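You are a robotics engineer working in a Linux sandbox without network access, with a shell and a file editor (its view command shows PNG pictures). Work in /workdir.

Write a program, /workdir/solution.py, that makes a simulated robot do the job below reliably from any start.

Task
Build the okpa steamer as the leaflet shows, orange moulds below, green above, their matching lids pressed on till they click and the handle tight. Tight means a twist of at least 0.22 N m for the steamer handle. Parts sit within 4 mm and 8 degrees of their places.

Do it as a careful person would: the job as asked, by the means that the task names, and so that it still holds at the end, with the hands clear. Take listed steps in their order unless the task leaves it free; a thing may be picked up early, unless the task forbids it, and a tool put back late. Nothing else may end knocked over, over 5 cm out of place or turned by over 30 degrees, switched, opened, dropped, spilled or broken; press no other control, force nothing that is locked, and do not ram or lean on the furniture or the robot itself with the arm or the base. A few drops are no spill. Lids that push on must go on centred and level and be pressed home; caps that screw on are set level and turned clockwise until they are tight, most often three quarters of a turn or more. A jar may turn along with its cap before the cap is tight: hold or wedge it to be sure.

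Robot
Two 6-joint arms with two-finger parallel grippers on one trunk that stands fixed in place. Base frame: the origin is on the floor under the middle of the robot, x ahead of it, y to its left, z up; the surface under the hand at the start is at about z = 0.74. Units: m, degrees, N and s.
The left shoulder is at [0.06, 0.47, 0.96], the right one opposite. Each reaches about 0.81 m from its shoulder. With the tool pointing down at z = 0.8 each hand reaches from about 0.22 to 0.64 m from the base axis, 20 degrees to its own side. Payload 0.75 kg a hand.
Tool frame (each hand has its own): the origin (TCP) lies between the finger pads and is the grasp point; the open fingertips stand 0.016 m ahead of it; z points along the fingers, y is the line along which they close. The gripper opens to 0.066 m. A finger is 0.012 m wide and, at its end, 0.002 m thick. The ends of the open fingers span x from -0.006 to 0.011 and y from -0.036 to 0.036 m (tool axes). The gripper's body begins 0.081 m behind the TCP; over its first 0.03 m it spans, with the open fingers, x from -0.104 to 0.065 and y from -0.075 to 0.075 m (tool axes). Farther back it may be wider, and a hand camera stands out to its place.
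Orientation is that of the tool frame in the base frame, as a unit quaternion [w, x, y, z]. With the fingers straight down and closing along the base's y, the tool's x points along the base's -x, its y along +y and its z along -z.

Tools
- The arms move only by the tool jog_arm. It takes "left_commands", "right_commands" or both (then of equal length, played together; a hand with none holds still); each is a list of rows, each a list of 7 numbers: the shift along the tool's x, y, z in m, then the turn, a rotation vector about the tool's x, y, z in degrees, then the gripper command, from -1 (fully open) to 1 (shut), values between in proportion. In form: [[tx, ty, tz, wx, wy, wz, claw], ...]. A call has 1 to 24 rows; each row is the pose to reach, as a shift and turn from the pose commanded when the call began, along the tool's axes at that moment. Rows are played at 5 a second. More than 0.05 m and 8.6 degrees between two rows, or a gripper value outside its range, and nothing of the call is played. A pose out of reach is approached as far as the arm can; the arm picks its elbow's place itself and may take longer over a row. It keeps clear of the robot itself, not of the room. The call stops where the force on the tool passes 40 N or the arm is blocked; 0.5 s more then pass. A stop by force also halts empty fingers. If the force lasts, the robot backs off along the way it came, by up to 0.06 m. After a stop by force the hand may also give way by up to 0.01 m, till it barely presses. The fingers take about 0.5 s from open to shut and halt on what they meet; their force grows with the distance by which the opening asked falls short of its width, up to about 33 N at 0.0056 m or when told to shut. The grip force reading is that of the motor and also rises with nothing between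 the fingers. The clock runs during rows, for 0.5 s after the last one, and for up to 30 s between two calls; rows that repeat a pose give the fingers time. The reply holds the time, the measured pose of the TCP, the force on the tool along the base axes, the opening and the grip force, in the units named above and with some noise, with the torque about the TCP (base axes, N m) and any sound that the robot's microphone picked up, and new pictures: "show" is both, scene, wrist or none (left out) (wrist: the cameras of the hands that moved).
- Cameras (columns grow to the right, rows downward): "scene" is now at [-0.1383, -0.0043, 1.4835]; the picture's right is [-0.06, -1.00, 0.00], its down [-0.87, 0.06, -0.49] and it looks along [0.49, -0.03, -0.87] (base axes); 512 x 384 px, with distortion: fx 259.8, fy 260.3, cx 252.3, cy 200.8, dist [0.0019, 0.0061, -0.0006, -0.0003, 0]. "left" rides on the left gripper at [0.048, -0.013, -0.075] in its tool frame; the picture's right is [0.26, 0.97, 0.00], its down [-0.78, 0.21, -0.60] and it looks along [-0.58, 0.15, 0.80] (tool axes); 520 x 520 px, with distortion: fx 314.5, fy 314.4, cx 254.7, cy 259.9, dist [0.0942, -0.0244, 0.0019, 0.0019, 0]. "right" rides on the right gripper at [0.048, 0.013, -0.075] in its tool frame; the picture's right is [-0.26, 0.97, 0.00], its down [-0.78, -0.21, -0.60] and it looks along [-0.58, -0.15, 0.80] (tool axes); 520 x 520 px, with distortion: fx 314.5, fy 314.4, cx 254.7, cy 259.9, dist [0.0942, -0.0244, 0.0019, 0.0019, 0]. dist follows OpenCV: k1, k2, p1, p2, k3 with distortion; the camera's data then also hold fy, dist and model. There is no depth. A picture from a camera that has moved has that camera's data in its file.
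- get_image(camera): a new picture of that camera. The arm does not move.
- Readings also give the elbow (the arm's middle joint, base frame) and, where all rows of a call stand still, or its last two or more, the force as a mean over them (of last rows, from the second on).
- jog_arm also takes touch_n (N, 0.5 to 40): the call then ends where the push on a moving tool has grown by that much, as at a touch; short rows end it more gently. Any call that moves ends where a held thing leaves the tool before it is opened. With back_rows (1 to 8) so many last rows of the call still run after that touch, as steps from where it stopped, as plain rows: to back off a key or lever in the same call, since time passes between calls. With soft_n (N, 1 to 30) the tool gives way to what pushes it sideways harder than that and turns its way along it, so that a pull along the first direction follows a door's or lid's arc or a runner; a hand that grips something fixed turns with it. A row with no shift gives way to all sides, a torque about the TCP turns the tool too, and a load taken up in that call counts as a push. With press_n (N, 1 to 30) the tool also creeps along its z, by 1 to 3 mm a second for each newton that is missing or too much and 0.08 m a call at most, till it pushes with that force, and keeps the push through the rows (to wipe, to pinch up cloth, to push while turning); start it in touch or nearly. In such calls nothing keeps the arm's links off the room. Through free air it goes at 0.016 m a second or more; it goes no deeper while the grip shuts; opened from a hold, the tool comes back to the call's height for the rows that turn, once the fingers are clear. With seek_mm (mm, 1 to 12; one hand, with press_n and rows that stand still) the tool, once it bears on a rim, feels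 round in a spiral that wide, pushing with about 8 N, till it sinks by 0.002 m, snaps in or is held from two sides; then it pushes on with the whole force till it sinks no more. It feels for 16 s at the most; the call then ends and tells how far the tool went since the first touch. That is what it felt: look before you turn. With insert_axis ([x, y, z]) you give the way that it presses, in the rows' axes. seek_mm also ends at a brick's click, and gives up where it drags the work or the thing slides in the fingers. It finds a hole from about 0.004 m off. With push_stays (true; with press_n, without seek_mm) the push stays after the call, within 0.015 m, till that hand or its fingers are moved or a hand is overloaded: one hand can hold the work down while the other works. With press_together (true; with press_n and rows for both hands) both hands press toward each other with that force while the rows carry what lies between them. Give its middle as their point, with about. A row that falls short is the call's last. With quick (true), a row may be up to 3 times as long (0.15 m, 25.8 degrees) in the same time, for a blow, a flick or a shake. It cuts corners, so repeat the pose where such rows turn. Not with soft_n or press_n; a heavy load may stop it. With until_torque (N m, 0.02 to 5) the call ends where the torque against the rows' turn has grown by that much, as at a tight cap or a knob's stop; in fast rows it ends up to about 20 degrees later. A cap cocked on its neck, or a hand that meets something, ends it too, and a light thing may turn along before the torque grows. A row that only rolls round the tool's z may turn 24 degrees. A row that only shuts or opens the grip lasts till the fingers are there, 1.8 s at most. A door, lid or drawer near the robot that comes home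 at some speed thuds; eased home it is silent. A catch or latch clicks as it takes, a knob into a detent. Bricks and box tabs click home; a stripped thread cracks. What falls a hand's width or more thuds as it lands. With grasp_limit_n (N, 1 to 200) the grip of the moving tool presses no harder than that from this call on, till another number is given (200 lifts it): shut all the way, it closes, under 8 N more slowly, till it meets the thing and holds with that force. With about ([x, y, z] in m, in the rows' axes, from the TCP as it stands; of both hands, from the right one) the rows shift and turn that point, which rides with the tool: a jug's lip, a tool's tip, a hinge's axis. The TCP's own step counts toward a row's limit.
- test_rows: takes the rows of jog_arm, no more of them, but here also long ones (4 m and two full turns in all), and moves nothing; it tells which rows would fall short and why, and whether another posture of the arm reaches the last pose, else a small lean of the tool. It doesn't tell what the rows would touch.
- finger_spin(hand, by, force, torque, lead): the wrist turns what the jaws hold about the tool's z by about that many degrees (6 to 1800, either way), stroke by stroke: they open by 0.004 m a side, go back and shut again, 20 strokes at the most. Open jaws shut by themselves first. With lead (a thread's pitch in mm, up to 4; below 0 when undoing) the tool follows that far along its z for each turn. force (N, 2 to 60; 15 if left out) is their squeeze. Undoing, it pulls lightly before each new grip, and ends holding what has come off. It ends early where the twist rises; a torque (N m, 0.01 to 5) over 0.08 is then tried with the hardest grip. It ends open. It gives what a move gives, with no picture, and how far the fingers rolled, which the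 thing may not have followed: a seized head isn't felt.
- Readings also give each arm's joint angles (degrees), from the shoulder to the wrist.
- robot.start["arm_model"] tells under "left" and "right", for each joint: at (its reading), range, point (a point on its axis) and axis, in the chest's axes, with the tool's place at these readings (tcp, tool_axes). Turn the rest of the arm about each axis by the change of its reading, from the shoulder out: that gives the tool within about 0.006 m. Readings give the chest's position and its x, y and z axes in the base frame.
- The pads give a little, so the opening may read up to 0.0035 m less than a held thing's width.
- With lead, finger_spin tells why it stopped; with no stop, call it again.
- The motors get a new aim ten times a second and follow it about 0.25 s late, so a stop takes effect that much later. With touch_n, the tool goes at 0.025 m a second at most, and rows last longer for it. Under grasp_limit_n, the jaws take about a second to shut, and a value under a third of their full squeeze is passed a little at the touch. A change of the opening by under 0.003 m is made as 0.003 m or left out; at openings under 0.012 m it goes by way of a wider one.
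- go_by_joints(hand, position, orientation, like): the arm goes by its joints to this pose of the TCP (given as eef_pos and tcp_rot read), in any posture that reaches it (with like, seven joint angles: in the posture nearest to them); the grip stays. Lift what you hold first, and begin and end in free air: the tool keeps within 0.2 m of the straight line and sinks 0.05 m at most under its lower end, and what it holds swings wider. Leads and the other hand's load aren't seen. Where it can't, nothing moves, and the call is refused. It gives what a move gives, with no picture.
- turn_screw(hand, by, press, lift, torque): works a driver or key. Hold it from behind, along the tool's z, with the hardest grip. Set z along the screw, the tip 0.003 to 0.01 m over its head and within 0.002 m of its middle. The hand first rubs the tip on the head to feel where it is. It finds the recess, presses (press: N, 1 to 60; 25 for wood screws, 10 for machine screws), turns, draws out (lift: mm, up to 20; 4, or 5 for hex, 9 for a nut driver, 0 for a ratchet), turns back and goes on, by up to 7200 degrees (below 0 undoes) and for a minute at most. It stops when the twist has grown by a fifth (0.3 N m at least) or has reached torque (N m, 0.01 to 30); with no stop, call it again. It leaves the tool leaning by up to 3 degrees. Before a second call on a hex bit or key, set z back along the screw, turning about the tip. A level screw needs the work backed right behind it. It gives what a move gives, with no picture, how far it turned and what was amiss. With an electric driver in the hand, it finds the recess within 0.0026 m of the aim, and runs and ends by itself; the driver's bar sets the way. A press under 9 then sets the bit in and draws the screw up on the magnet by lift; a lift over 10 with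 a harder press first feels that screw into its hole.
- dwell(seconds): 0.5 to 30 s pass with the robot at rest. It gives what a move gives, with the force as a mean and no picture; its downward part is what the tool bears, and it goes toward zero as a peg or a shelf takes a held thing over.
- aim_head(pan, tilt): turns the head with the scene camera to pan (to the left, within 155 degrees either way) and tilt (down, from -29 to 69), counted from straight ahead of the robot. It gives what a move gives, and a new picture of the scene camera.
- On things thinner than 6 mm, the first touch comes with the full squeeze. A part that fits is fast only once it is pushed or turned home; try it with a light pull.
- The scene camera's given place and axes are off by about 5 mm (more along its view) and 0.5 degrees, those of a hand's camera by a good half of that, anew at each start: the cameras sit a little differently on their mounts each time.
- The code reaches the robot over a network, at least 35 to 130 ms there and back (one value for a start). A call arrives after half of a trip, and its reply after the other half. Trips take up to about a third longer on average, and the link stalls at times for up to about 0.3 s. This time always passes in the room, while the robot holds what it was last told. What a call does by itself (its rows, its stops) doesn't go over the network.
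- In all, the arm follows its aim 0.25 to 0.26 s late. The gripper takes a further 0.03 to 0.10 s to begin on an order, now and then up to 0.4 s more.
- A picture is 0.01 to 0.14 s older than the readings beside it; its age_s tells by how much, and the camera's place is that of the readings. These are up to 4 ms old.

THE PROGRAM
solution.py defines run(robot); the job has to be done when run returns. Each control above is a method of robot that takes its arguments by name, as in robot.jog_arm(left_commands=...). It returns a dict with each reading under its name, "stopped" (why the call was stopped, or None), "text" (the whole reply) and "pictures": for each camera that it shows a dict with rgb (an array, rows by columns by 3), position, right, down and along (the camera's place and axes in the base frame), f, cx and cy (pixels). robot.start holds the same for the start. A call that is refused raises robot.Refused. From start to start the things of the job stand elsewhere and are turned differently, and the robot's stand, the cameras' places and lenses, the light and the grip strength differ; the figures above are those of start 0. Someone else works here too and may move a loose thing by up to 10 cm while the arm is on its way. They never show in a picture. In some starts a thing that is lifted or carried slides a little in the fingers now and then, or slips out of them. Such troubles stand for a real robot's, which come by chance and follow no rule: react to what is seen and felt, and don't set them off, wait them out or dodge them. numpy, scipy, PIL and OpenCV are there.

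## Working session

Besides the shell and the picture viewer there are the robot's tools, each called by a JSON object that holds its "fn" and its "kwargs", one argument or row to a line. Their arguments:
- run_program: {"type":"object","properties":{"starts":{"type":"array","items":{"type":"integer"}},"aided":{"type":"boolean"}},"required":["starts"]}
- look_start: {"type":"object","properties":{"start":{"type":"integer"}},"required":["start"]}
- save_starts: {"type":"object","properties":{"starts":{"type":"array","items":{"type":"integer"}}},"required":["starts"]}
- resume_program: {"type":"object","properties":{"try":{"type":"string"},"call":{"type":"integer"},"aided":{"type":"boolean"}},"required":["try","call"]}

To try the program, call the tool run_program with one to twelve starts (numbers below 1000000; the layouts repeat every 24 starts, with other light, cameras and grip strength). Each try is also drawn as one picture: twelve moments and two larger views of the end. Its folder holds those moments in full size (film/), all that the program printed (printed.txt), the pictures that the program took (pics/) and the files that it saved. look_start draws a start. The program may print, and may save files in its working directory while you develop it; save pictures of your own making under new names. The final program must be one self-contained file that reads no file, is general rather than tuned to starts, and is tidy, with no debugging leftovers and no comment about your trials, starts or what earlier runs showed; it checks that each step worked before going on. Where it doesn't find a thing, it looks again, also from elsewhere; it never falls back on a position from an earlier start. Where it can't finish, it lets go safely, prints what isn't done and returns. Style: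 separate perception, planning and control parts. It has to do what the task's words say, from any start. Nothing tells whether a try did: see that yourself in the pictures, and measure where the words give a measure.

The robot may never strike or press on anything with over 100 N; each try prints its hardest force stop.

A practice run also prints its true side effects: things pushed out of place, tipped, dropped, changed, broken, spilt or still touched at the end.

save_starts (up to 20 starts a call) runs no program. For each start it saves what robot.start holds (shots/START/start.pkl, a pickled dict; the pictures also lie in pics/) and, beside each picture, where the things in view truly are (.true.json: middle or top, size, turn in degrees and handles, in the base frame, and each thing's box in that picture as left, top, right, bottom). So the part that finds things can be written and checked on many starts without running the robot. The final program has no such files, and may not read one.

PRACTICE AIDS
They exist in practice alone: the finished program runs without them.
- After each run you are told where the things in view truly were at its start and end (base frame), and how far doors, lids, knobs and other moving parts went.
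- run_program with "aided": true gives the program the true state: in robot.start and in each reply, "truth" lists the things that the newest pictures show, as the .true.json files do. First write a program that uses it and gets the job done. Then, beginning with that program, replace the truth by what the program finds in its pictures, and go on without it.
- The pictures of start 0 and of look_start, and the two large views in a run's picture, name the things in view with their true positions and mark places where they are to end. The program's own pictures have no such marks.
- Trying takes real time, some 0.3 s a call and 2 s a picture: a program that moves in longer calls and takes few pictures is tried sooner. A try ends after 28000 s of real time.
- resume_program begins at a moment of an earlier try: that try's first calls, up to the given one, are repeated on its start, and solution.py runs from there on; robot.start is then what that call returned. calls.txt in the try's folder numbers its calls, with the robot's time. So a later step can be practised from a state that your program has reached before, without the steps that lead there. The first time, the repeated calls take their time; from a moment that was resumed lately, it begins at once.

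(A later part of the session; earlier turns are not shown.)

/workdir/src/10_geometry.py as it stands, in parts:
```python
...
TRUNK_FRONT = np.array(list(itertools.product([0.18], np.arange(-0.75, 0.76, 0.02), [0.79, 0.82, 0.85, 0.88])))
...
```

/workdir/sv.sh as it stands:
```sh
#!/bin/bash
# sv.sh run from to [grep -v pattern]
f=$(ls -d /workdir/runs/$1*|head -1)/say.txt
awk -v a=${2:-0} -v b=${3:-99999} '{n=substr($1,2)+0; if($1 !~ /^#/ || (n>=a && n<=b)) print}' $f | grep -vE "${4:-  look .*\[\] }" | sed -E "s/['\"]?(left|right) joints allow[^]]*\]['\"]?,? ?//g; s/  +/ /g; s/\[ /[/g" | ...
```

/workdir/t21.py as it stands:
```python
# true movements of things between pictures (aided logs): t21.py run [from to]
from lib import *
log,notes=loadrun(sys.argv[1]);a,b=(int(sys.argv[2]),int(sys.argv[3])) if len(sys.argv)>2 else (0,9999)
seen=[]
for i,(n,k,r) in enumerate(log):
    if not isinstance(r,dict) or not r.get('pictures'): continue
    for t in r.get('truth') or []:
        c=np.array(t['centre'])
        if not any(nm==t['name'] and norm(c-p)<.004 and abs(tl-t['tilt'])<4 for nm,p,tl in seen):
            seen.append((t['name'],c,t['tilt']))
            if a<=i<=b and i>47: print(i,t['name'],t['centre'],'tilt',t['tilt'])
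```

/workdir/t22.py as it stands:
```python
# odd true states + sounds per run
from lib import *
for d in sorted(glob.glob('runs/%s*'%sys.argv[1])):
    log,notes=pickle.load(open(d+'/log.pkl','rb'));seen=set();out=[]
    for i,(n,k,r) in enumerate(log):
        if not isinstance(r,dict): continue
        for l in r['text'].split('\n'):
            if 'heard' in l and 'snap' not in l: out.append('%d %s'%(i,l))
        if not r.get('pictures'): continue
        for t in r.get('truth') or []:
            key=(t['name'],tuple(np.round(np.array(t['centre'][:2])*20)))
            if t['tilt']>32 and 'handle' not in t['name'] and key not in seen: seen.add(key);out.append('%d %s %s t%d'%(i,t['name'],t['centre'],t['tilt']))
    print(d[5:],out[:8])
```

{"fn": "run_program", "kwargs": {
  "starts": [204,211,212,213,214,215,194,196,199,200,202,203],
  "aided": true
}}

```text
start 204: the program ran to its end; ended at 1950 s after 852 calls; force stops 0; side effects: none; picture: runs/022_start204/film.png
truly, at the start (base frame, m): steamer foot middle [0.456, 0.057, 0.815], turned -86.0 degrees; steamer tier middle [0.53, 0.401, 0.761], turned -177.0 degrees; orange mould middle [0.332, 0.506, 0.77], turned -46.0 degrees; orange mould middle [0.336, 0.363, 0.773], turned 1.0 degrees; orange mould middle [0.307, 0.279, 0.773], turned -90.0 degrees; steamer tier middle [0.531, -0.359, 0.761], turned 23.0 degrees; green mould middle [0.336, -0.365, 0.773], turned 58.0 degrees; green mould middle [0.258, -0.225, 0.77], turned -12.0 degrees; green mould middle [0.3, -0.11, 0.773], turned -80.0 degrees; spacer tube middle [0.606, 0.121, 0.765], turned 121.0 degrees; orange lid middle [0.565, 0.247, 0.761], turned -90.0 degrees; orange lid middle [0.384, 0.207, 0.759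], turned 100.0 degrees; orange lid middle [0.307, 0.104, 0.752], turned 49.0 degrees; green lid middle [0.64, -0.026, 0.752], turned -22.0 degrees; green lid middle [0.532, -0.097, 0.761], turned 128.0 degrees; green lid middle [0.312, -0.021, 0.752], turned -173.0 degrees
truly, at the end (base frame, m): steamer foot middle [0.434, 0.071, 0.815], turned -95.0 degrees; steamer tier middle [0.434, 0.071, 0.786], turned 160.0 degrees; orange mould middle [0.412, 0.016, 0.779], turned 104.0 degrees; orange mould middle [0.395, 0.118, 0.779], turned -178.0 degrees; steamer tier middle [0.433, 0.071, 0.861], turned 161.0 degrees; green mould middle [0.414, 0.014, 0.854], turned -56.0 degrees; green mould middle [0.394, 0.117, 0.854], turned 170.0 degrees; green mould middle [0.492, 0.083, 0.854], turned -26.0 degrees; orange lid middle [0.395, 0.118, 0.809], turned -161.0 degrees; green lid middle [0.492, 0.083, 0.884], turned 13.0 degrees; green lid middle [0.414, 0.014, 0.884], turned 129.0 degrees; green lid middle [0.394, 0.117, 0.884], turned -90.0 degrees; steamer handle middle [0.434, 0.071, 0.908], turned -52.0 degrees; lower tier board middle [0.435, 0.355, 0.744], turned -90.0 degrees; upper tier board middle [0.437, -0.236, 0.744], turned -88.0 degrees
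The steamer is built and its handle is tight.
calls 853 real 3920 cpu 329 MB 216

start 211: the program ran to its end; ended at 1965 s after 875 calls; force stops 0; side effects: none; picture: runs/022_start211/film.png
truly, at the start (base frame, m): steamer foot middle [0.531, 0.002, 0.815], turned -92.0 degrees; steamer tier middle [0.551, 0.34, 0.761], turned -93.0 degrees; orange mould middle [0.321, 0.476, 0.764], turned -86.0 degrees; orange mould middle [0.364, 0.368, 0.773], turned 150.0 degrees; orange mould middle [0.345, 0.261, 0.773], turned -169.0 degrees; steamer tier middle [0.549, -0.325, 0.761], turned -90.0 degrees; green mould middle [0.336, -0.438, 0.77], turned -58.0 degrees; green mould middle [0.365, -0.253, 0.773], turned 90.0 degrees; green mould middle [0.383, 0.041, 0.764], turned -142.0 degrees; spacer tube middle [0.429, 0.343, 0.774], turned 9.0 degrees; orange lid middle [0.652, 0.141, 0.757], turned -3.0 degrees; orange lid middle [0.458, 0.179, 0.761], turned 135.0 degrees; orange lid middle [0.32, 0.157, 0.757], turned 153.0 degrees; green lid middle [0.631, -0.134, 0.758], turned -180.0 degrees; green lid middle [0.444, -0.179, 0.761], turned -6.0 degrees; green lid middle [0.371, -0.067, 0.752], turned -157.0 degrees
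truly, at the end (base frame, m): steamer foot middle [0.522, -0.01, 0.815], turned -98.0 degrees; steamer tier middle [0.521, -0.01, 0.786], turned -28.0 degrees; orange mould middle [0.55, 0.043, 0.779], turned 36.0 degrees; orange mould middle [0.461, -0.011, 0.779], turned 151.0 degrees; steamer tier middle [0.521, -0.009, 0.861], turned -148.0 degrees; green mould middle [0.461, -0.012, 0.854], turned 63.0 degrees; green mould middle [0.552, -0.06, 0.854], turned -16.0 degrees; green mould middle [0.549, 0.044, 0.854], turned -148.0 degrees; orange lid middle [0.55, 0.043, 0.809], turned -10.0 degrees; orange lid middle [0.461, -0.011, 0.809], turned 126.0 degrees; green lid middle [0.552, -0.06, 0.884], turned 173.0 degrees; green lid middle [0.461, -0.012, 0.884], turned -33.0 degrees; green lid middle [0.549, 0.044, 0.884], turned -155.0 degrees; steamer handle middle [0.522, -0.01, 0.908], turned -173.0 degrees; lower tier board middle [0.485, 0.303, 0.744], turned -93.0 degrees; upper tier board middle [0.485, -0.285, 0.744], turned -90.0 degrees
The steamer is built and its handle is tight.
calls 876 real 3904 cpu 298 MB 224

start 212: the program ran to its end; ended at 1799 s after 823 calls; force stops 0; side effects: none; picture: runs/022_start212/film.png
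truly, at the start (base frame, m): steamer foot middle [0.465, 0.01, 0.815], turned -90.0 degrees; steamer tier middle [0.511, 0.368, 0.761], turned -158.0 degrees; orange mould middle [0.429, 0.147, 0.77], turned -9.0 degrees; orange mould middle [0.455, 0.544, 0.764], turned -110.0 degrees; orange mould middle [0.311, 0.295, 0.773], turned 128.0 degrees; steamer tier middle [0.423, -0.356, 0.761], turned 89.0 degrees; green mould middle [0.39, -0.524, 0.764], turned 74.0 degrees; green mould middle [0.29, -0.118, 0.768], turned -135.0 degrees; green mould middle [0.579, -0.299, 0.773], turned 69.0 degrees; spacer tube middle [0.628, 0.08, 0.765], turned 42.0 degrees; orange lid middle [0.554, 0.189, 0.761], turned -91.0 degrees; orange lid middle [0.304, 0.067, 0.752], turned 136.0 degrees; orange lid middle [0.277, -0.021, 0.752], turned 168.0 degrees; green lid middle [0.717, -0.152, 0.752], turned -94.0 degrees; green lid middle [0.555, -0.176, 0.761], turned -152.0 degrees; green lid middle [0.446, -0.153, 0.761], turned -137.0 degrees
truly, at the end (base frame, m): steamer foot middle [0.458, 0.021, 0.815], turned -96.0 degrees; steamer tier middle [0.458, 0.021, 0.786], turned 137.0 degrees; orange mould middle [0.417, -0.023, 0.779], turned 17.0 degrees; orange mould middle [0.44, 0.079, 0.779], turned -176.0 degrees; steamer tier middle [0.458, 0.021, 0.861], turned 16.0 degrees; green mould middle [0.517, 0.007, 0.854], turned -18.0 degrees; green mould middle [0.44, 0.079, 0.854], turned -144.0 degrees; green mould middle [0.416, -0.022, 0.854], turned 100.0 degrees; orange lid middle [0.417, -0.023, 0.809], turned 144.0 degrees; green lid middle [0.517, 0.007, 0.884], turned -69.0 degrees; green lid middle [0.44, 0.079, 0.884], turned -173.0 degrees; green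 lid middle [0.416, -0.022, 0.884], turned -160.0 degrees; steamer handle middle [0.458, 0.021, 0.908], turned 65.0 degrees; lower tier board middle [0.425, 0.298, 0.744], turned -91.0 degrees; upper tier board middle [0.435, -0.282, 0.744], turned -91.0 degrees
The steamer is built and its handle is tight.
calls 824 real 3588 cpu 294 MB 217

start 213: the program ran to its end; ended at 2022 s after 896 calls; force stops 0; side effects: none; picture: runs/022_start213/film.png
truly, at the start (base frame, m): steamer foot middle [0.511, -0.022, 0.815], turned -81.0 degrees; steamer tier middle [0.558, 0.345, 0.761], turned -87.0 degrees; orange mould middle [0.334, 0.492, 0.764], turned -137.0 degrees; orange mould middle [0.434, 0.193, 0.773], turned -162.0 degrees; orange mould middle [0.361, 0.057, 0.764], turned -98.0 degrees; steamer tier middle [0.609, -0.378, 0.761], turned 0.0 degrees; green mould middle [0.354, -0.315, 0.773], turned 91.0 degrees; green mould middle [0.361, -0.526, 0.764], turned 140.0 degrees; green mould middle [0.308, -0.2, 0.77], turned -81.0 degrees; spacer tube middle [0.294, 0.302, 0.765], turned -110.0 degrees; orange lid middle [0.635, 0.156, 0.758], turned -102.0 degrees; orange lid middle [0.546, 0.196, 0.761], turned -87.0 degrees; orange lid middle [0.343, 0.221, 0.761], turned 143.0 degrees; green lid middle [0.556, -0.175, 0.761], turned -75.0 degrees; green lid middle [0.339, -0.088, 0.752], turned -42.0 degrees; green lid middle [0.443, -0.177, 0.761], turned -90.0 degrees
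truly, at the end (base frame, m): steamer foot middle [0.505, -0.026, 0.815], turned -83.0 degrees; steamer tier middle [0.504, -0.026, 0.861], turned -39.0 degrees; orange mould middle [0.445, -0.016, 0.779], turned 37.0 degrees; orange mould middle [0.542, 0.021, 0.779], turned 126.0 degrees; steamer tier middle [0.504, -0.025, 0.786], turned 81.0 degrees; green mould middle [0.445, -0.017, 0.854], turned 136.0 degrees; green mould middle [0.526, -0.082, 0.854], turned 44.0 degrees; green mould middle [0.542, 0.022, 0.854], turned -38.0 degrees; orange lid middle [0.542, 0.021, 0.809], turned -117.0 degrees; orange lid middle [0.445, -0.016, 0.809], turned -124.0 degrees; green lid middle [0.526, -0.082, 0.884], turned -94.0 degrees; green lid middle [0.542, 0.022, 0.884], turned -49.0 degrees; green lid middle [0.445, -0.017, 0.884], turned -67.0 degrees; steamer handle middle [0.505, -0.026, 0.908], turned -8.0 degrees; lower tier board middle [0.497, 0.302, 0.744], turned -87.0 degrees; upper tier board middle [0.485, -0.285, 0.744], turned -90.0 degrees
The steamer is built and its handle is tight.
calls 897 real 3887 cpu 303 MB 215

start 214: the program ran to its end; ended at 1942 s after 822 calls; force stops 0; side effects: none; picture: runs/022_start214/film.png
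truly, at the start (base frame, m): steamer foot middle [0.472, 0.128, 0.815], turned -90.0 degrees; steamer tier middle [0.508, 0.532, 0.761], turned 139.0 degrees; orange mould middle [0.326, 0.564, 0.769], turned 178.0 degrees; orange mould middle [0.318, 0.378, 0.773], turned 49.0 degrees; orange mould middle [0.319, 0.255, 0.77], turned -82.0 degrees; steamer tier middle [0.586, -0.248, 0.761], turned 168.0 degrees; green mould middle [0.313, -0.421, 0.764], turned 163.0 degrees; green mould middle [0.289, -0.188, 0.773], turned 157.0 degrees; green mould middle [0.313, -0.002, 0.769], turned 151.0 degrees; spacer tube middle [0.257, 0.573, 0.765], turned -97.0 degrees; orange lid middle [0.612, 0.178, 0.752], turned -12.0 degrees; orange lid middle [0.599, 0.286, 0.761], turned 51.0 degrees; orange lid middle [0.312, 0.094, 0.752], turned 21.0 degrees; green lid middle [0.612, -0.073, 0.758], turned -137.0 degrees; green lid middle [0.447, -0.057, 0.761], turned 133.0 degrees; green lid middle [0.326, 0.184, 0.752], turned -117.0 degrees
truly, at the end (base frame, m): steamer foot middle [0.457, 0.143, 0.815], turned -96.0 degrees; steamer tier middle [0.457, 0.144, 0.786], turned 20.0 degrees; orange mould middle [0.436, 0.2, 0.779], turned 37.0 degrees; orange mould middle [0.418, 0.098, 0.779], turned -143.0 degrees; steamer tier middle [0.457, 0.143, 0.861], turned 139.0 degrees; green mould middle [0.418, 0.099, 0.854], turned -10.0 degrees; green mould middle [0.516, 0.132, 0.854], turned -141.0 degrees; green mould middle [0.437, 0.2, 0.854], turned 154.0 degrees; orange lid middle [0.418, 0.098, 0.809], turned -58.0 degrees; green lid middle [0.418, 0.099, 0.884], turned -100.0 degrees; green lid middle [0.516, 0.132, 0.884], turned 180.0 degrees; green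 lid middle [0.437, 0.2, 0.884], turned -106.0 degrees; steamer handle middle [0.457, 0.143, 0.908], turned -155.0 degrees; lower tier board middle [0.451, 0.405, 0.744], turned -91.0 degrees; upper tier board middle [0.436, -0.159, 0.744], turned -91.0 degrees
The steamer is built and its handle is tight.
calls 823 real 3871 cpu 382 MB 216

start 215: the program ran to its end; ended at 2180 s after 952 calls; force stops 0; side effects: steamer mould01 on the floor; steamer lid01 on the floor; picture: runs/022_start215/film.png
truly, at the start (base frame, m): steamer foot middle [0.512, 0.03, 0.815], turned -88.0 degrees; steamer tier middle [0.562, 0.398, 0.761], turned -88.0 degrees; orange mould middle [0.307, 0.417, 0.77], turned -142.0 degrees; orange mould middle [0.35, 0.179, 0.773], turned 98.0 degrees; orange mould middle [0.343, 0.069, 0.764], turned -15.0 degrees; steamer tier middle [0.574, -0.388, 0.761], turned -99.0 degrees; green mould middle [0.375, -0.512, 0.764], turned -63.0 degrees; green mould middle [0.309, -0.322, 0.77], turned 2.0 degrees; green mould middle [0.384, -0.189, 0.773], turned 12.0 degrees; spacer tube middle [0.417, 0.312, 0.774], turned -165.0 degrees; orange lid middle [0.648, 0.226, 0.761], turned -133.0 degrees; orange lid middle [0.529, 0.197, 0.761], turned -90.0 degrees; orange lid middle [0.403, 0.412, 0.761], turned 6.0 degrees; green lid middle [0.746, -0.224, 0.752], turned -57.0 degrees; green lid middle [0.36, -0.057, 0.752], turned 38.0 degrees; green lid middle [0.562, -0.139, 0.759], turned 34.0 degrees
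truly, at the end (base frame, m): steamer foot middle [0.5, 0.043, 0.815], turned -98.0 degrees; steamer tier middle [0.501, 0.043, 0.786], turned 155.0 degrees; orange mould middle [0.475, -0.012, 0.779], turned -40.0 degrees; steamer tier middle [0.501, 0.043, 0.861], turned 36.0 degrees; green mould middle [0.466, 0.091, 0.854], turned 143.0 degrees; green mould middle [0.476, -0.012, 0.854], turned 154.0 degrees; green mould middle [0.56, 0.048, 0.854], turned -18.0 degrees; orange lid middle [0.475, -0.012, 0.809], turned 166.0 degrees; green lid middle [0.56, 0.048, 0.884], turned -43.0 degrees; green lid middle [0.466, 0.091, 0.884], turned 4.0 degrees; green lid middle [0.476, -0.012, 0.884], turned 32.0 degrees; steamer handle middle [0.5, 0.043, 0.908], turned 173.0 degrees; lower tier board middle [0.485, 0.305, 0.744], turned -90.0 degrees; upper tier board middle [0.485, -0.285, 0.744], turned -90.0 degrees
The steamer is built and its handle is tight.
calls 953 real 4066 cpu 329 MB 234

start 194: the program ran to its end; ended at 1896 s after 872 calls; force stops 0; side effects: none; picture: runs/022_start194/film.png
truly, at the start (base frame, m): steamer foot middle [0.515, 0.01, 0.815], turned -90.0 degrees; steamer tier middle [0.557, 0.316, 0.761], turned -87.0 degrees; orange mould middle [0.457, 0.547, 0.764], turned -69.0 degrees; orange mould middle [0.348, 0.04, 0.764], turned -3.0 degrees; orange mould middle [0.338, 0.255, 0.773], turned -46.0 degrees; steamer tier middle [0.607, -0.371, 0.761], turned -25.0 degrees; green mould middle [0.357, -0.385, 0.773], turned -90.0 degrees; green mould middle [0.422, -0.48, 0.764], turned 43.0 degrees; green mould middle [0.344, -0.169, 0.773], turned -99.0 degrees; spacer tube middle [0.357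, 0.09, 0.751], turned -171.0 degrees; orange lid middle [0.629, 0.171, 0.761], turned -87.0 degrees; orange lid middle [0.543, 0.168, 0.761], turned -87.0 degrees; orange lid middle [0.366, -0.033, 0.752], turned 72.0 degrees; green lid middle [0.671, -0.074, 0.752], turned -87.0 degrees; green lid middle [0.562, -0.137, 0.759], turned 119.0 degrees; green lid middle [0.453, -0.132, 0.758], turned 174.0 degrees
truly, at the end (base frame, m): steamer foot middle [0.502, 0.028, 0.815], turned -102.0 degrees; steamer tier middle [0.503, 0.029, 0.861], turned -165.0 degrees; orange mould middle [0.444, 0.044, 0.779], turned -129.0 degrees; steamer tier middle [0.503, 0.029, 0.786], turned 76.0 degrees; green mould middle [0.518, -0.029, 0.854], turned 6.0 degrees; green mould middle [0.445, 0.044, 0.854], turned 109.0 degrees; green mould middle [0.544, 0.072, 0.854], turned -74.0 degrees; orange lid middle [0.444, 0.044, 0.809], turned -100.0 degrees; green lid middle [0.544, 0.072, 0.884], turned -156.0 degrees; green lid middle [0.445, 0.044, 0.884], turned 96.0 degrees; green lid middle [0.518, -0.029, 0.884], turned 136.0 degrees; steamer handle middle [0.502, 0.028, 0.908], turned 162.0 degrees; upper tier board middle [0.485, -0.285, 0.744], turned -90.0 degrees; lower tier board middle [0.494, 0.274, 0.744], turned -87.0 degrees
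The steamer is built and its handle is tight.
calls 873 real 4117 cpu 467 MB 212

start 196: the program ran to its end; ended at 1891 s after 875 calls; force stops 0; side effects: none; picture: runs/022_start196/film.png
truly, at the start (base frame, m): steamer foot middle [0.557, 0.062, 0.815], turned -102.0 degrees; steamer tier middle [0.553, 0.392, 0.761], turned 0.0 degrees; orange mould middle [0.343, 0.202, 0.768], turned 0.0 degrees; orange mould middle [0.396, 0.585, 0.764], turned -61.0 degrees; orange mould middle [0.363, 0.47, 0.773], turned -152.0 degrees; steamer tier middle [0.6, -0.311, 0.761], turned -24.0 degrees; green mould middle [0.373, -0.392, 0.77], turned -96.0 degrees; green mould middle [0.321, -0.25, 0.773], turned 147.0 degrees; green mould middle [0.299, -0.144, 0.77], turned 59.0 degrees; spacer tube middle [0.37, 0.346, 0.774], turned 82.0 degrees; orange lid middle [0.647, 0.22, 0.757], turned 176.0 degrees; orange lid middle [0.538, 0.234, 0.761], turned -59.0 degrees; orange lid middle [0.426, 0.231, 0.761], turned 67.0 degrees; green lid middle [0.377, 0.073, 0.752], turned 144.0 degrees; green lid middle [0.527, -0.088, 0.758], turned 98.0 degrees; green lid middle [0.429, -0.302, 0.761], turned 0.0 degrees
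truly, at the end (base frame, m): steamer foot middle [0.548, 0.075, 0.815], turned -105.0 degrees; steamer tier middle [0.548, 0.076, 0.786], turned 44.0 degrees; orange mould middle [0.532, 0.019, 0.779], turned -24.0 degrees; orange mould middle [0.507, 0.12, 0.779], turned -115.0 degrees; steamer tier middle [0.548, 0.076, 0.861], turned -74.0 degrees; green mould middle [0.504, 0.118, 0.854], turned 44.0 degrees; green mould middle [0.533, 0.019, 0.854], turned -4.0 degrees; green mould middle [0.606, 0.093, 0.854], turned 151.0 degrees; orange lid middle [0.532, 0.019, 0.809], turned -119.0 degrees; orange lid middle [0.507, 0.12, 0.809], turned 51.0 degrees; green lid middle [0.606, 0.093, 0.884], turned 68.0 degrees; green lid middle [0.533, 0.019, 0.884], turned 86.0 degrees; green lid middle [0.504, 0.118, 0.884], turned -77.0 degrees; steamer handle middle [0.548, 0.075, 0.908], turned -125.0 degrees; lower tier board middle [0.472, 0.359, 0.744], turned -93.0 degrees; upper tier board middle [0.478, -0.238, 0.744], turned -89.0 degrees
The steamer is built and its handle is tight.
calls 876 real 3988 cpu 354 MB 215

start 199: the program ran to its end; ended at 1798 s after 875 calls; force stops 0; side effects: none; picture: runs/022_start199/film.png
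truly, at the start (base frame, m): steamer foot middle [0.507, 0.006, 0.815], turned -90.0 degrees; steamer tier middle [0.549, 0.345, 0.761], turned -90.0 degrees; orange mould middle [0.326, 0.119, 0.764], turned -160.0 degrees; orange mould middle [0.394, 0.247, 0.773], turned -175.0 degrees; orange mould middle [0.453, 0.15, 0.769], turned -160.0 degrees; steamer tier middle [0.599, -0.36, 0.761], turned 110.0 degrees; green mould middle [0.312, -0.444, 0.768], turned 161.0 degrees; green mould middle [0.419, -0.509, 0.764], turned 145.0 degrees; green mould middle [0.344, -0.042, 0.764], turned 78.0 degrees; spacer tube middle [0.466, 0.502, 0.765], turned -87.0 degrees; orange lid middle [0.64, 0.175, 0.761], turned -104.0 degrees; orange lid middle [0.669, -0.072, 0.752], turned -61.0 degrees; orange lid middle [0.349, 0.037, 0.752], turned 95.0 degrees; green lid middle [0.666, -0.174, 0.757], turned -131.0 degrees; green lid middle [0.528, -0.14, 0.76], turned 161.0 degrees; green lid middle [0.348, -0.294, 0.761], turned -39.0 degrees
truly, at the end (base frame, m): steamer foot middle [0.503, 0.013, 0.815], turned -106.0 degrees; steamer tier middle [0.503, 0.012, 0.861], turned -163.0 degrees; orange mould middle [0.446, 0.027, 0.779], turned 168.0 degrees; steamer tier middle [0.504, 0.013, 0.786], turned -163.0 degrees; green mould middle [0.52, -0.045, 0.854], turned 32.0 degrees; green mould middle [0.445, 0.026, 0.854], turned -158.0 degrees; green mould middle [0.544, 0.056, 0.854], turned 88.0 degrees; orange lid middle [0.446, 0.027, 0.809], turned 68.0 degrees; green lid middle [0.544, 0.056, 0.884], turned -119.0 degrees; green lid middle [0.52, -0.045, 0.884], turned 101.0 degrees; green lid middle [0.445, 0.026, 0.884], turned 85.0 degrees; steamer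 handle middle [0.503, 0.013, 0.908], turned 116.0 degrees; lower tier board middle [0.485, 0.305, 0.744], turned -90.0 degrees; upper tier board middle [0.485, -0.285, 0.744], turned -90.0 degrees
The steamer is built and its handle is tight.
calls 876 real 3656 cpu 285 MB 214

start 200: the program ran to its end; ended at 2187 s after 957 calls; force stops 0; side effects: none; picture: runs/022_start200/film.png
truly, at the start (base frame, m): steamer foot middle [0.525, 0.135, 0.815], turned -88.0 degrees; steamer tier middle [0.394, 0.574, 0.759], turned 11.0 degrees; orange mould middle [0.316, 0.315, 0.77], turned -125.0 degrees; orange mould middle [0.364, 0.417, 0.773], turned -88.0 degrees; orange mould middle [0.432, 0.292, 0.773], turned -41.0 degrees; steamer tier middle [0.58, -0.284, 0.761], turned 133.0 degrees; green mould middle [0.377, -0.383, 0.764], turned 172.0 degrees; green mould middle [0.449, -0.085, 0.773], turned -97.0 degrees; green mould middle [0.362, -0.136, 0.773], turned 97.0 degrees; spacer tube middle [0.551, 0.416, 0.774], turned 167.0 degrees; orange lid middle [0.657, 0.285, 0.761], turned 3.0 degrees; orange lid middle [0.571, 0.318, 0.761], turned -28.0 degrees; orange lid middle [0.379, 0.086, 0.752], turned 73.0 degrees; green lid middle [0.65, -0.024, 0.756], turned -18.0 degrees; green lid middle [0.39, -0.27, 0.761], turned 177.0 degrees; green lid middle [0.353, -0.03, 0.757], turned 107.0 degrees
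truly, at the end (base frame, m): steamer foot middle [0.511, 0.143, 0.815], turned -100.0 degrees; steamer tier middle [0.511, 0.143, 0.786], turned -178.0 degrees; orange mould middle [0.512, 0.084, 0.779], turned 98.0 degrees; orange mould middle [0.458, 0.172, 0.779], turned -169.0 degrees; steamer tier middle [0.511, 0.143, 0.861], turned -177.0 degrees; green mould middle [0.514, 0.083, 0.854], turned -76.0 degrees; green mould middle [0.561, 0.177, 0.854], turned -138.0 degrees; green mould middle [0.457, 0.171, 0.854], turned 96.0 degrees; orange lid middle [0.458, 0.172, 0.809], turned 37.0 degrees; green lid middle [0.561, 0.177, 0.884], turned 53.0 degrees; green lid middle [0.514, 0.083, 0.884], turned -54.0 degrees; green lid middle [0.457, 0.171, 0.884], turned 135.0 degrees; steamer handle middle [0.511, 0.143, 0.908], turned -149.0 degrees; lower tier board middle [0.492, 0.408, 0.744], turned -88.0 degrees; upper tier board middle [0.485, -0.185, 0.744], turned -90.0 degrees
The steamer is built and its handle is tight.
calls 958 real 4262 cpu 408 MB 218

start 202: the program ran to its end; ended at 1878 s after 860 calls; force stops 0; side effects: none; picture: runs/022_start202/film.png
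truly, at the start (base frame, m): steamer foot middle [0.512, 0.042, 0.815], turned -92.0 degrees; steamer tier middle [0.501, 0.483, 0.761], turned -125.0 degrees; orange mould middle [0.324, 0.51, 0.768], turned 168.0 degrees; orange mould middle [0.297, 0.36, 0.773], turned -91.0 degrees; orange mould middle [0.298, 0.246, 0.773], turned -21.0 degrees; steamer tier middle [0.536, -0.275, 0.761], turned 178.0 degrees; green mould middle [0.337, -0.39, 0.77], turned -58.0 degrees; green mould middle [0.277, -0.046, 0.764], turned -169.0 degrees; green mould middle [0.372, -0.032, 0.764], turned 176.0 degrees; spacer tube middle [0.294, 0.052, 0.765], turned 61.0 degrees; orange lid middle [0.576, 0.211, 0.761], turned -48.0 degrees; orange lid middle [0.333, 0.13, 0.752], turned 48.0 degrees; orange lid middle [0.445, 0.211, 0.761], turned 105.0 degrees; green lid middle [0.565, -0.133, 0.761], turned -91.0 degrees; green lid middle [0.47, -0.114, 0.761], turned 138.0 degrees; green lid middle [0.335, -0.243, 0.761], turned 130.0 degrees
truly, at the end (base frame, m): steamer foot middle [0.501, 0.054, 0.815], turned -103.0 degrees; steamer tier middle [0.502, 0.054, 0.786], turned -74.0 degrees; orange mould middle [0.488, -0.004, 0.779], turned 17.0 degrees; orange mould middle [0.458, 0.096, 0.779], turned -54.0 degrees; steamer tier middle [0.501, 0.054, 0.861], turned -74.0 degrees; green mould middle [0.487, -0.005, 0.854], turned 65.0 degrees; green mould middle [0.458, 0.096, 0.854], turned -138.0 degrees; green mould middle [0.558, 0.071, 0.854], turned 176.0 degrees; orange lid middle [0.458, 0.096, 0.809], turned 95.0 degrees; green lid middle [0.487, -0.005, 0.884], turned -115.0 degrees; green lid middle [0.558, 0.071, 0.884], turned 54.0 degrees; green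 lid middle [0.458, 0.096, 0.884], turned -11.0 degrees; steamer handle middle [0.501, 0.054, 0.908], turned -142.0 degrees; lower tier board middle [0.425, 0.346, 0.744], turned -91.0 degrees; upper tier board middle [0.433, -0.239, 0.744], turned -91.0 degrees
The steamer is built and its handle is tight.
calls 861 real 3685 cpu 277 MB 212

start 203: the program ran to its end; ended at 2088 s after 964 calls; force stops 0; side effects: none; picture: runs/022_start203/film.png
truly, at the start (base frame, m): steamer foot middle [0.564, 0.022, 0.815], turned -69.0 degrees; steamer tier middle [0.582, 0.41, 0.761], turned -177.0 degrees; orange mould middle [0.303, 0.418, 0.769], turned 68.0 degrees; orange mould middle [0.4, 0.37, 0.773], turned -106.0 degrees; orange mould middle [0.331, 0.27, 0.773], turned 146.0 degrees; steamer tier middle [0.617, -0.34, 0.761], turned 160.0 degrees; green mould middle [0.437, -0.396, 0.773], turned 92.0 degrees; green mould middle [0.374, -0.275, 0.773], turned -14.0 degrees; green mould middle [0.392, -0.191, 0.773], turned -96.0 degrees; spacer tube middle [0.678, 0.193, 0.765], turned -137.0 degrees; orange lid middle [0.606, 0.252, 0.761], turned 71.0 degrees; orange lid middle [0.374, 0.158, 0.759], turned 165.0 degrees; orange lid middle [0.353, 0.058, 0.752], turned -26.0 degrees; green lid middle [0.317, -0.034, 0.752], turned -178.0 degrees; green lid middle [0.697, -0.162, 0.759], turned -47.0 degrees; green lid middle [0.481, -0.168, 0.761], turned -96.0 degrees
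truly, at the end (base frame, m): steamer foot middle [0.536, 0.058, 0.815], turned -82.0 degrees; steamer tier middle [0.536, 0.058, 0.786], turned -156.0 degrees; orange mould middle [0.477, 0.064, 0.779], turned -102.0 degrees; steamer tier middle [0.536, 0.058, 0.861], turned 83.0 degrees; green mould middle [0.56, 0.004, 0.854], turned 5.0 degrees; green mould middle [0.477, 0.066, 0.854], turned 126.0 degrees; green mould middle [0.572, 0.106, 0.854], turned -136.0 degrees; orange lid middle [0.477, 0.064, 0.809], turned 17.0 degrees; green lid middle [0.572, 0.106, 0.884], turned -157.0 degrees; green lid middle [0.56, 0.004, 0.884], turned -44.0 degrees; green lid middle [0.477, 0.066, 0.884], turned -1.0 degrees; steamer handle middle [0.536, 0.058, 0.908], turned 122.0 degrees; lower tier board middle [0.485, 0.305, 0.744], turned -90.0 degrees; upper tier board middle [0.512, -0.279, 0.744], turned -96.0 degrees
The steamer is built and its handle is tight.
calls 965 real 3912 cpu 286 MB 214
```

```bash
cd /workdir; export OMP_NUM_THREADS=1 OPENBLAS_NUM_THREADS=1
for s in 204 211 212 213 214 215 194 196 199 200 202 203; do echo "== $s"; grep -E "SETBACK|find_again|STOPPED|inspect" runs/022_start$s/say.txt | cut -c1-150 | sed 's/  */ /g' | grep -v "inspect.*xx" | head -12; done; python t22.py 022_start215
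```

```text
== 204
#244 inspect [[0.66, 0.81, 0.73, 0.78, 0.82, 0.81, 0.69, 0.82], [0.62, 0.78, 0.74, 0.79, 0.69, 0.78, 0.69, 0.77], [0.7, 0.78, 0.65, 0.73, 0.77, 0.74, 
#277 STOPPED right ['stopped in row 6 (right hand): the held thing left the tool; the commanded pose is now the measured one', 'stopped in row 6 (righ
#277 SETBACK Setback('the arm was stopped')
#287 find_again tier [ 0.54 -0.35 0.75] was [ 0.54 -0.35 0.89]
#470 inspect [[0.69, 0.8, 0.67, 0.78, 0.56, 0.78, 0.61, 0.8], [0.78, 0.64, 0.81, 0.69, 0.72, 0.61, 0.83], [0.64, 0.82, 0.62, 0.79, 0.71, 0.8, 0.7, 0.8
== 211
#262 inspect [[0.79, 0.79, 0.79, 0.77, 0.7, 0.82, 0.78, 0.81], [0.73, 0.81, 0.74, 0.8, 0.71, 0.79, 0.79, 0.78], [0.58, 0.82, 0.73, 0.79, 0.55, 0.79, 0
#471 inspect [[0.67, 0.76, 0.65, 0.75, 0.72, 0.78, 0.83], [0.63, 0.81, 0.7, 0.82, 0.67, 0.82, 0.65, 0.72], [0.65, 0.81, 0.66, 0.76, 0.7, 0.81, 0.71, 0
== 212
#261 inspect [[0.76, 0.76, 0.72, 0.8, 0.74, 0.74, 0.66, 0.79], [0.81, 0.83, 0.72, 0.8, 0.62, 0.8, 0.74, 0.76], [0.65, 0.77, 0.58, 0.78, 0.73, 0.73, 0.
#453 inspect [[0.63, 0.79, 0.65, 0.8, 0.56, 0.79, 0.65, 0.77], [0.79, 0.82, 0.58, 0.8, 0.78, 0.7, 0.77], [0.71, 0.78, 0.65, 0.78, 0.68, 0.76, 0.56, 0.
== 213
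#253 inspect [[0.62, 0.81, 0.73, 0.78, 0.0, 0.8, 0.65, 0.74], [0.71, 0.78, 0.74, 0.78, 0.71, 0.82, 0.74, 0.84], [0.69, 0.77, 0.7, 0.78, 0.7, 0.8, 0.71
#424 SETBACK NoClick('the green lid does not click')
#455 inspect [[0.66, 0.8, 0.7, 0.83, 0.66, 0.81], [0.78, 0.83, 0.78], [0.75, 0.8, 0.8]]
#510 inspect [[0.71, 0.83, 0.67, 0.84, 0.77, 0.84, 0.67, 0.77], [0.7, 0.79, 0.69, 0.81, 0.72, 0.81, 0.67, 0.79], [0.72, 0.76, 0.7, 0.82, 0.74, 0.72, 0
== 214
#223 inspect [[0.75, 0.83, 0.7, 0.8, 0.75, 0.78, 0.75, 0.77], [0.69, 0.75, 0.59, 0.81, 0.68, 0.76, 0.64, 0.78], [0.75, 0.77, 0.69, 0.75, 0.75, 0.75, 0
#257 SETBACK Setback('the spacer does not sit right')
#266 find_again spacer [0.42 0.13 0.78] was [0.46 0.13 0.79]
#266 SETBACK Setback('the spacer is not where it was')
#481 inspect [[0.58, 0.73, 0.61, 0.8, 0.68, 0.79, 0.62, 0.8], [0.66, 0.77, 0.65, 0.81, 0.56, 0.78, 0.61, 0.78], [0.69, 0.82, 0.82, 0.73, 0.75, 0.63, 0
== 215
#150 STOPPED left ['stopped in row 6 (left hand): the held thing left the tool; the commanded pose is now the measured one', 'stopped in row 6 (left h
#150 SETBACK Setback('the arm was stopped')
#160 find_again tier [0.58 0.4 0.75] was [0.57 0.4 0.87]
#342 inspect [[0.59, 0.75, 0.59, 0.78, 0.61, 0.79, 0.61, 0.79], [0.72, 0.8, 0.64, 0.78, 0.73, 0.76, 0.75, 0.84], [0.69, 0.8, 0.75, 0.81, 0.76, 0.85, 0
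#563 inspect [[0.67, 0.83, 0.64, 0.77, 0.64, 0.79, 0.68, 0.85], [0.7, 0.82, 0.66, 0.81, 0.84, 0.77, 0.71, 0.78], [0.75, 0.8, 0.68, 0.83, 0.62, 0.79, 0
== 194
#253 inspect [[0.79, 0.7, 0.78, 0.7, 0.75, 0.73, 0.75], [0.76, 0.77, 0.75, 0.77, 0.74, 0.77, 0.73, 0.77], [0.72, 0.81, 0.71, 0.78, 0.72, 0.78, 0.72, 0
#450 inspect [[0.78, 0.72, 0.82, 0.6, 0.79, 0.59, 0.72], [0.59, 0.75, 0.62, 0.76, 0.72, 0.57, 0.75], [0.78, 0.75, 0.58, 0.81, 0.69, 0.71, 0.63, 0.77]]
== 196
#227 inspect [[0.76, 0.75, 0.73, 0.77, 0.68, 0.71, 0.7, 0.76], [0.59, 0.8, 0.71, 0.8, 0.73, 0.79, 0.7, 0.78], [0.72, 0.75, 0.72, 0.77, 0.77, 0.75, 0.7
#408 find_again green lid [ 0.47 -0.23 0.74] was [ 0.43 -0.31 0.75]
#408 SETBACK Setback('the green lid is not where it was')
#447 inspect [[0.73, 0.73, 0.69, 0.74, 0.62, 0.77, 0.61, 0.76], [0.71, 0.72, 0.81, 0.7, 0.74, 0.68, 0.73], [0.65, 0.68, 0.68, 0.65, 0.66, 0.76, 0.62, 
== 199
#223 inspect [[0.59, 0.81, 0.59, 0.74, 0.0, 0.75, 0.74, 0.75], [0.73, 0.8, 0.76, 0.79, 0.66, 0.77, 0.75, 0.73], [0.79, 0.8, 0.74, 0.78, 0.73, 0.81, 0.
#251 SETBACK Setback('the tier is not in the grip')
#262 find_again tier [0.52 0.3 0.75] was [0.54 0.35 0.75]
#262 SETBACK Setback('the tier is not where it was')
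#440 inspect [[0.77, 0.79, 0.68, 0.73, 0.66, 0.72, 0.57, 0.81], [0.68, 0.67, 0.68, 0.81, 0.61, 0.76, 0.65, 0.75], [0.76, 0.68, 0.84, 0.62, 0.8, 0.61, 
== 200
#251 inspect [[0.65, 0.81, 0.72, 0.78, 0.75, 0.83, 0.69, 0.81], [0.6, 0.74, 0.58, 0.73, 0.0, 0.76, 0.63, 0.78], [0.7, 0.78, 0.8, 0.77, 0.68, 0.77, 0.7
#546 inspect [[0.66, 0.78, 0.8, 0.62, 0.77, 0.64, 0.8], [0.6, 0.69, 0.75, 0.82, 0.76, 0.67, 0.78], [0.75, 0.81, 0.79, 0.68, 0.76, 0.62, 0.77]]
== 202
#260 inspect [[0.68, 0.77, 0.58, 0.77, 0.71, 0.76, 0.76, 0.82], [0.76, 0.84, 0.74, 0.8, 0.78, 0.83, 0.66, 0.83], [0.64, 0.8, 0.57, 0.79, 0.0, 0.75, 0.
#460 inspect [[0.69, 0.81, 0.66, 0.82, 0.75, 0.81, 0.67, 0.79], [0.73, 0.78, 0.71, 0.81, 0.62, 0.73, 0.62, 0.79], [0.73, 0.81, 0.65, 0.79, 0.65, 0.81,
== 203
#259 inspect [[0.59, 0.82, 0.77, 0.79, 0.8, 0.77, 0.71, 0.74], [0.79, 0.79, 0.74, 0.78, 0.66, 0.81, 0.75, 0.76], [0.67, 0.83, 0.7, 0.82, 0.71, 0.77, 0
#489 inspect [[0.67, 0.79, 0.74, 0.81, 0.6, 0.8, 0.6, 0.77], [0.62, 0.83, 0.65, 0.79, 0.59, 0.76, 0.55, 0.76], [0.69, 0.74, 0.66, 0.79, 0.66, 0.76, 0.
022_start215 ['907 heard: thud', '918 orange mould [0.435, 0.219, 0.029] t91', '918 orange lid [0.442, 0.19, 0.028] t91']
```

```bash
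cd /workdir; W=170 ./sv.sh 022_start215 880 925; python t21.py 022_start215 560 930
```

```text
#891 twists [2 3 2 5 5 5 2 4] gap 0.1 3
#905 twists [2 4 4 7 6 4 1 6] gap -0.3 3
#920 twists [-1 0 3 6 5 4 4 8] gap -0.6 3
720 steamer tier [0.51, 0.033, 0.786] tilt 0
720 green mould [0.468, 0.075, 0.854] tilt 0
720 green lid [0.568, 0.048, 0.884] tilt 0
734 orange mould [0.493, -0.024, 0.779] tilt 0
734 steamer tier [0.508, 0.033, 0.861] tilt 0
734 green mould [0.492, -0.025, 0.854] tilt 0
734 orange lid [0.493, -0.024, 0.809] tilt 0
734 green lid [0.467, 0.076, 0.884] tilt 0
748 steamer foot [0.508, 0.033, 0.815] tilt 0
748 orange mould [0.466, 0.076, 0.779] tilt 0
748 orange lid [0.466, 0.076, 0.809] tilt 0
762 orange mould [0.566, 0.049, 0.779] tilt 0
762 spacer tube [0.507, 0.033, 0.824] tilt 0
762 green lid [0.49, -0.024, 0.884] tilt 0
776 green mould [0.465, 0.078, 0.854] tilt 0
790 steamer tier [0.506, 0.035, 0.786] tilt 0
790 orange mould [0.489, -0.023, 0.779] tilt 0
790 green mould [0.489, -0.022, 0.854] tilt 0
790 green mould [0.564, 0.049, 0.854] tilt 0
790 orange lid [0.489, -0.023, 0.809] tilt 0
790 green lid [0.564, 0.049, 0.884] tilt 0
804 orange mould [0.464, 0.08, 0.779] tilt 0
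804 steamer tier [0.505, 0.036, 0.861] tilt 0
804 orange lid [0.564, 0.051, 0.809] tilt 0
804 orange lid [0.464, 0.08, 0.809] tilt 0
804 green lid [0.465, 0.08, 0.884] tilt 0
819 steamer foot [0.505, 0.036, 0.815] tilt 0
833 green lid [0.488, -0.02, 0.884] tilt 0
847 steamer tier [0.503, 0.038, 0.786] tilt 0
847 orange mould [0.562, 0.052, 0.779] tilt 0
847 orange mould [0.486, -0.019, 0.779] tilt 0
847 green mould [0.463, 0.082, 0.854] tilt 0
847 green mould [0.485, -0.019, 0.854] tilt 0
847 spacer tube [0.504, 0.037, 0.824] tilt 0
847 orange lid [0.486, -0.019, 0.809] tilt 0
861 green mould [0.561, 0.053, 0.854] tilt 0
861 green lid [0.561, 0.053, 0.884] tilt 0
861 green lid [0.462, 0.083, 0.884] tilt 0
889 steamer foot [0.501, 0.039, 0.815] tilt 0
889 orange mould [0.461, 0.084, 0.779] tilt 0
889 steamer tier [0.501, 0.039, 0.861] tilt 0
889 orange lid [0.56, 0.053, 0.809] tilt 0
889 orange lid [0.461, 0.084, 0.809] tilt 0
889 green lid [0.483, -0.019, 0.884] tilt 0
918 orange mould [0.435, 0.219, 0.029] tilt 91
918 orange mould [0.48, -0.018, 0.779] tilt 0
918 green mould [0.48, -0.018, 0.854] tilt 0
918 spacer tube [0.5, 0.04, 0.824] tilt 0
918 orange lid [0.442, 0.19, 0.028] tilt 91
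918 orange lid [0.48, -0.018, 0.809] tilt 0
```

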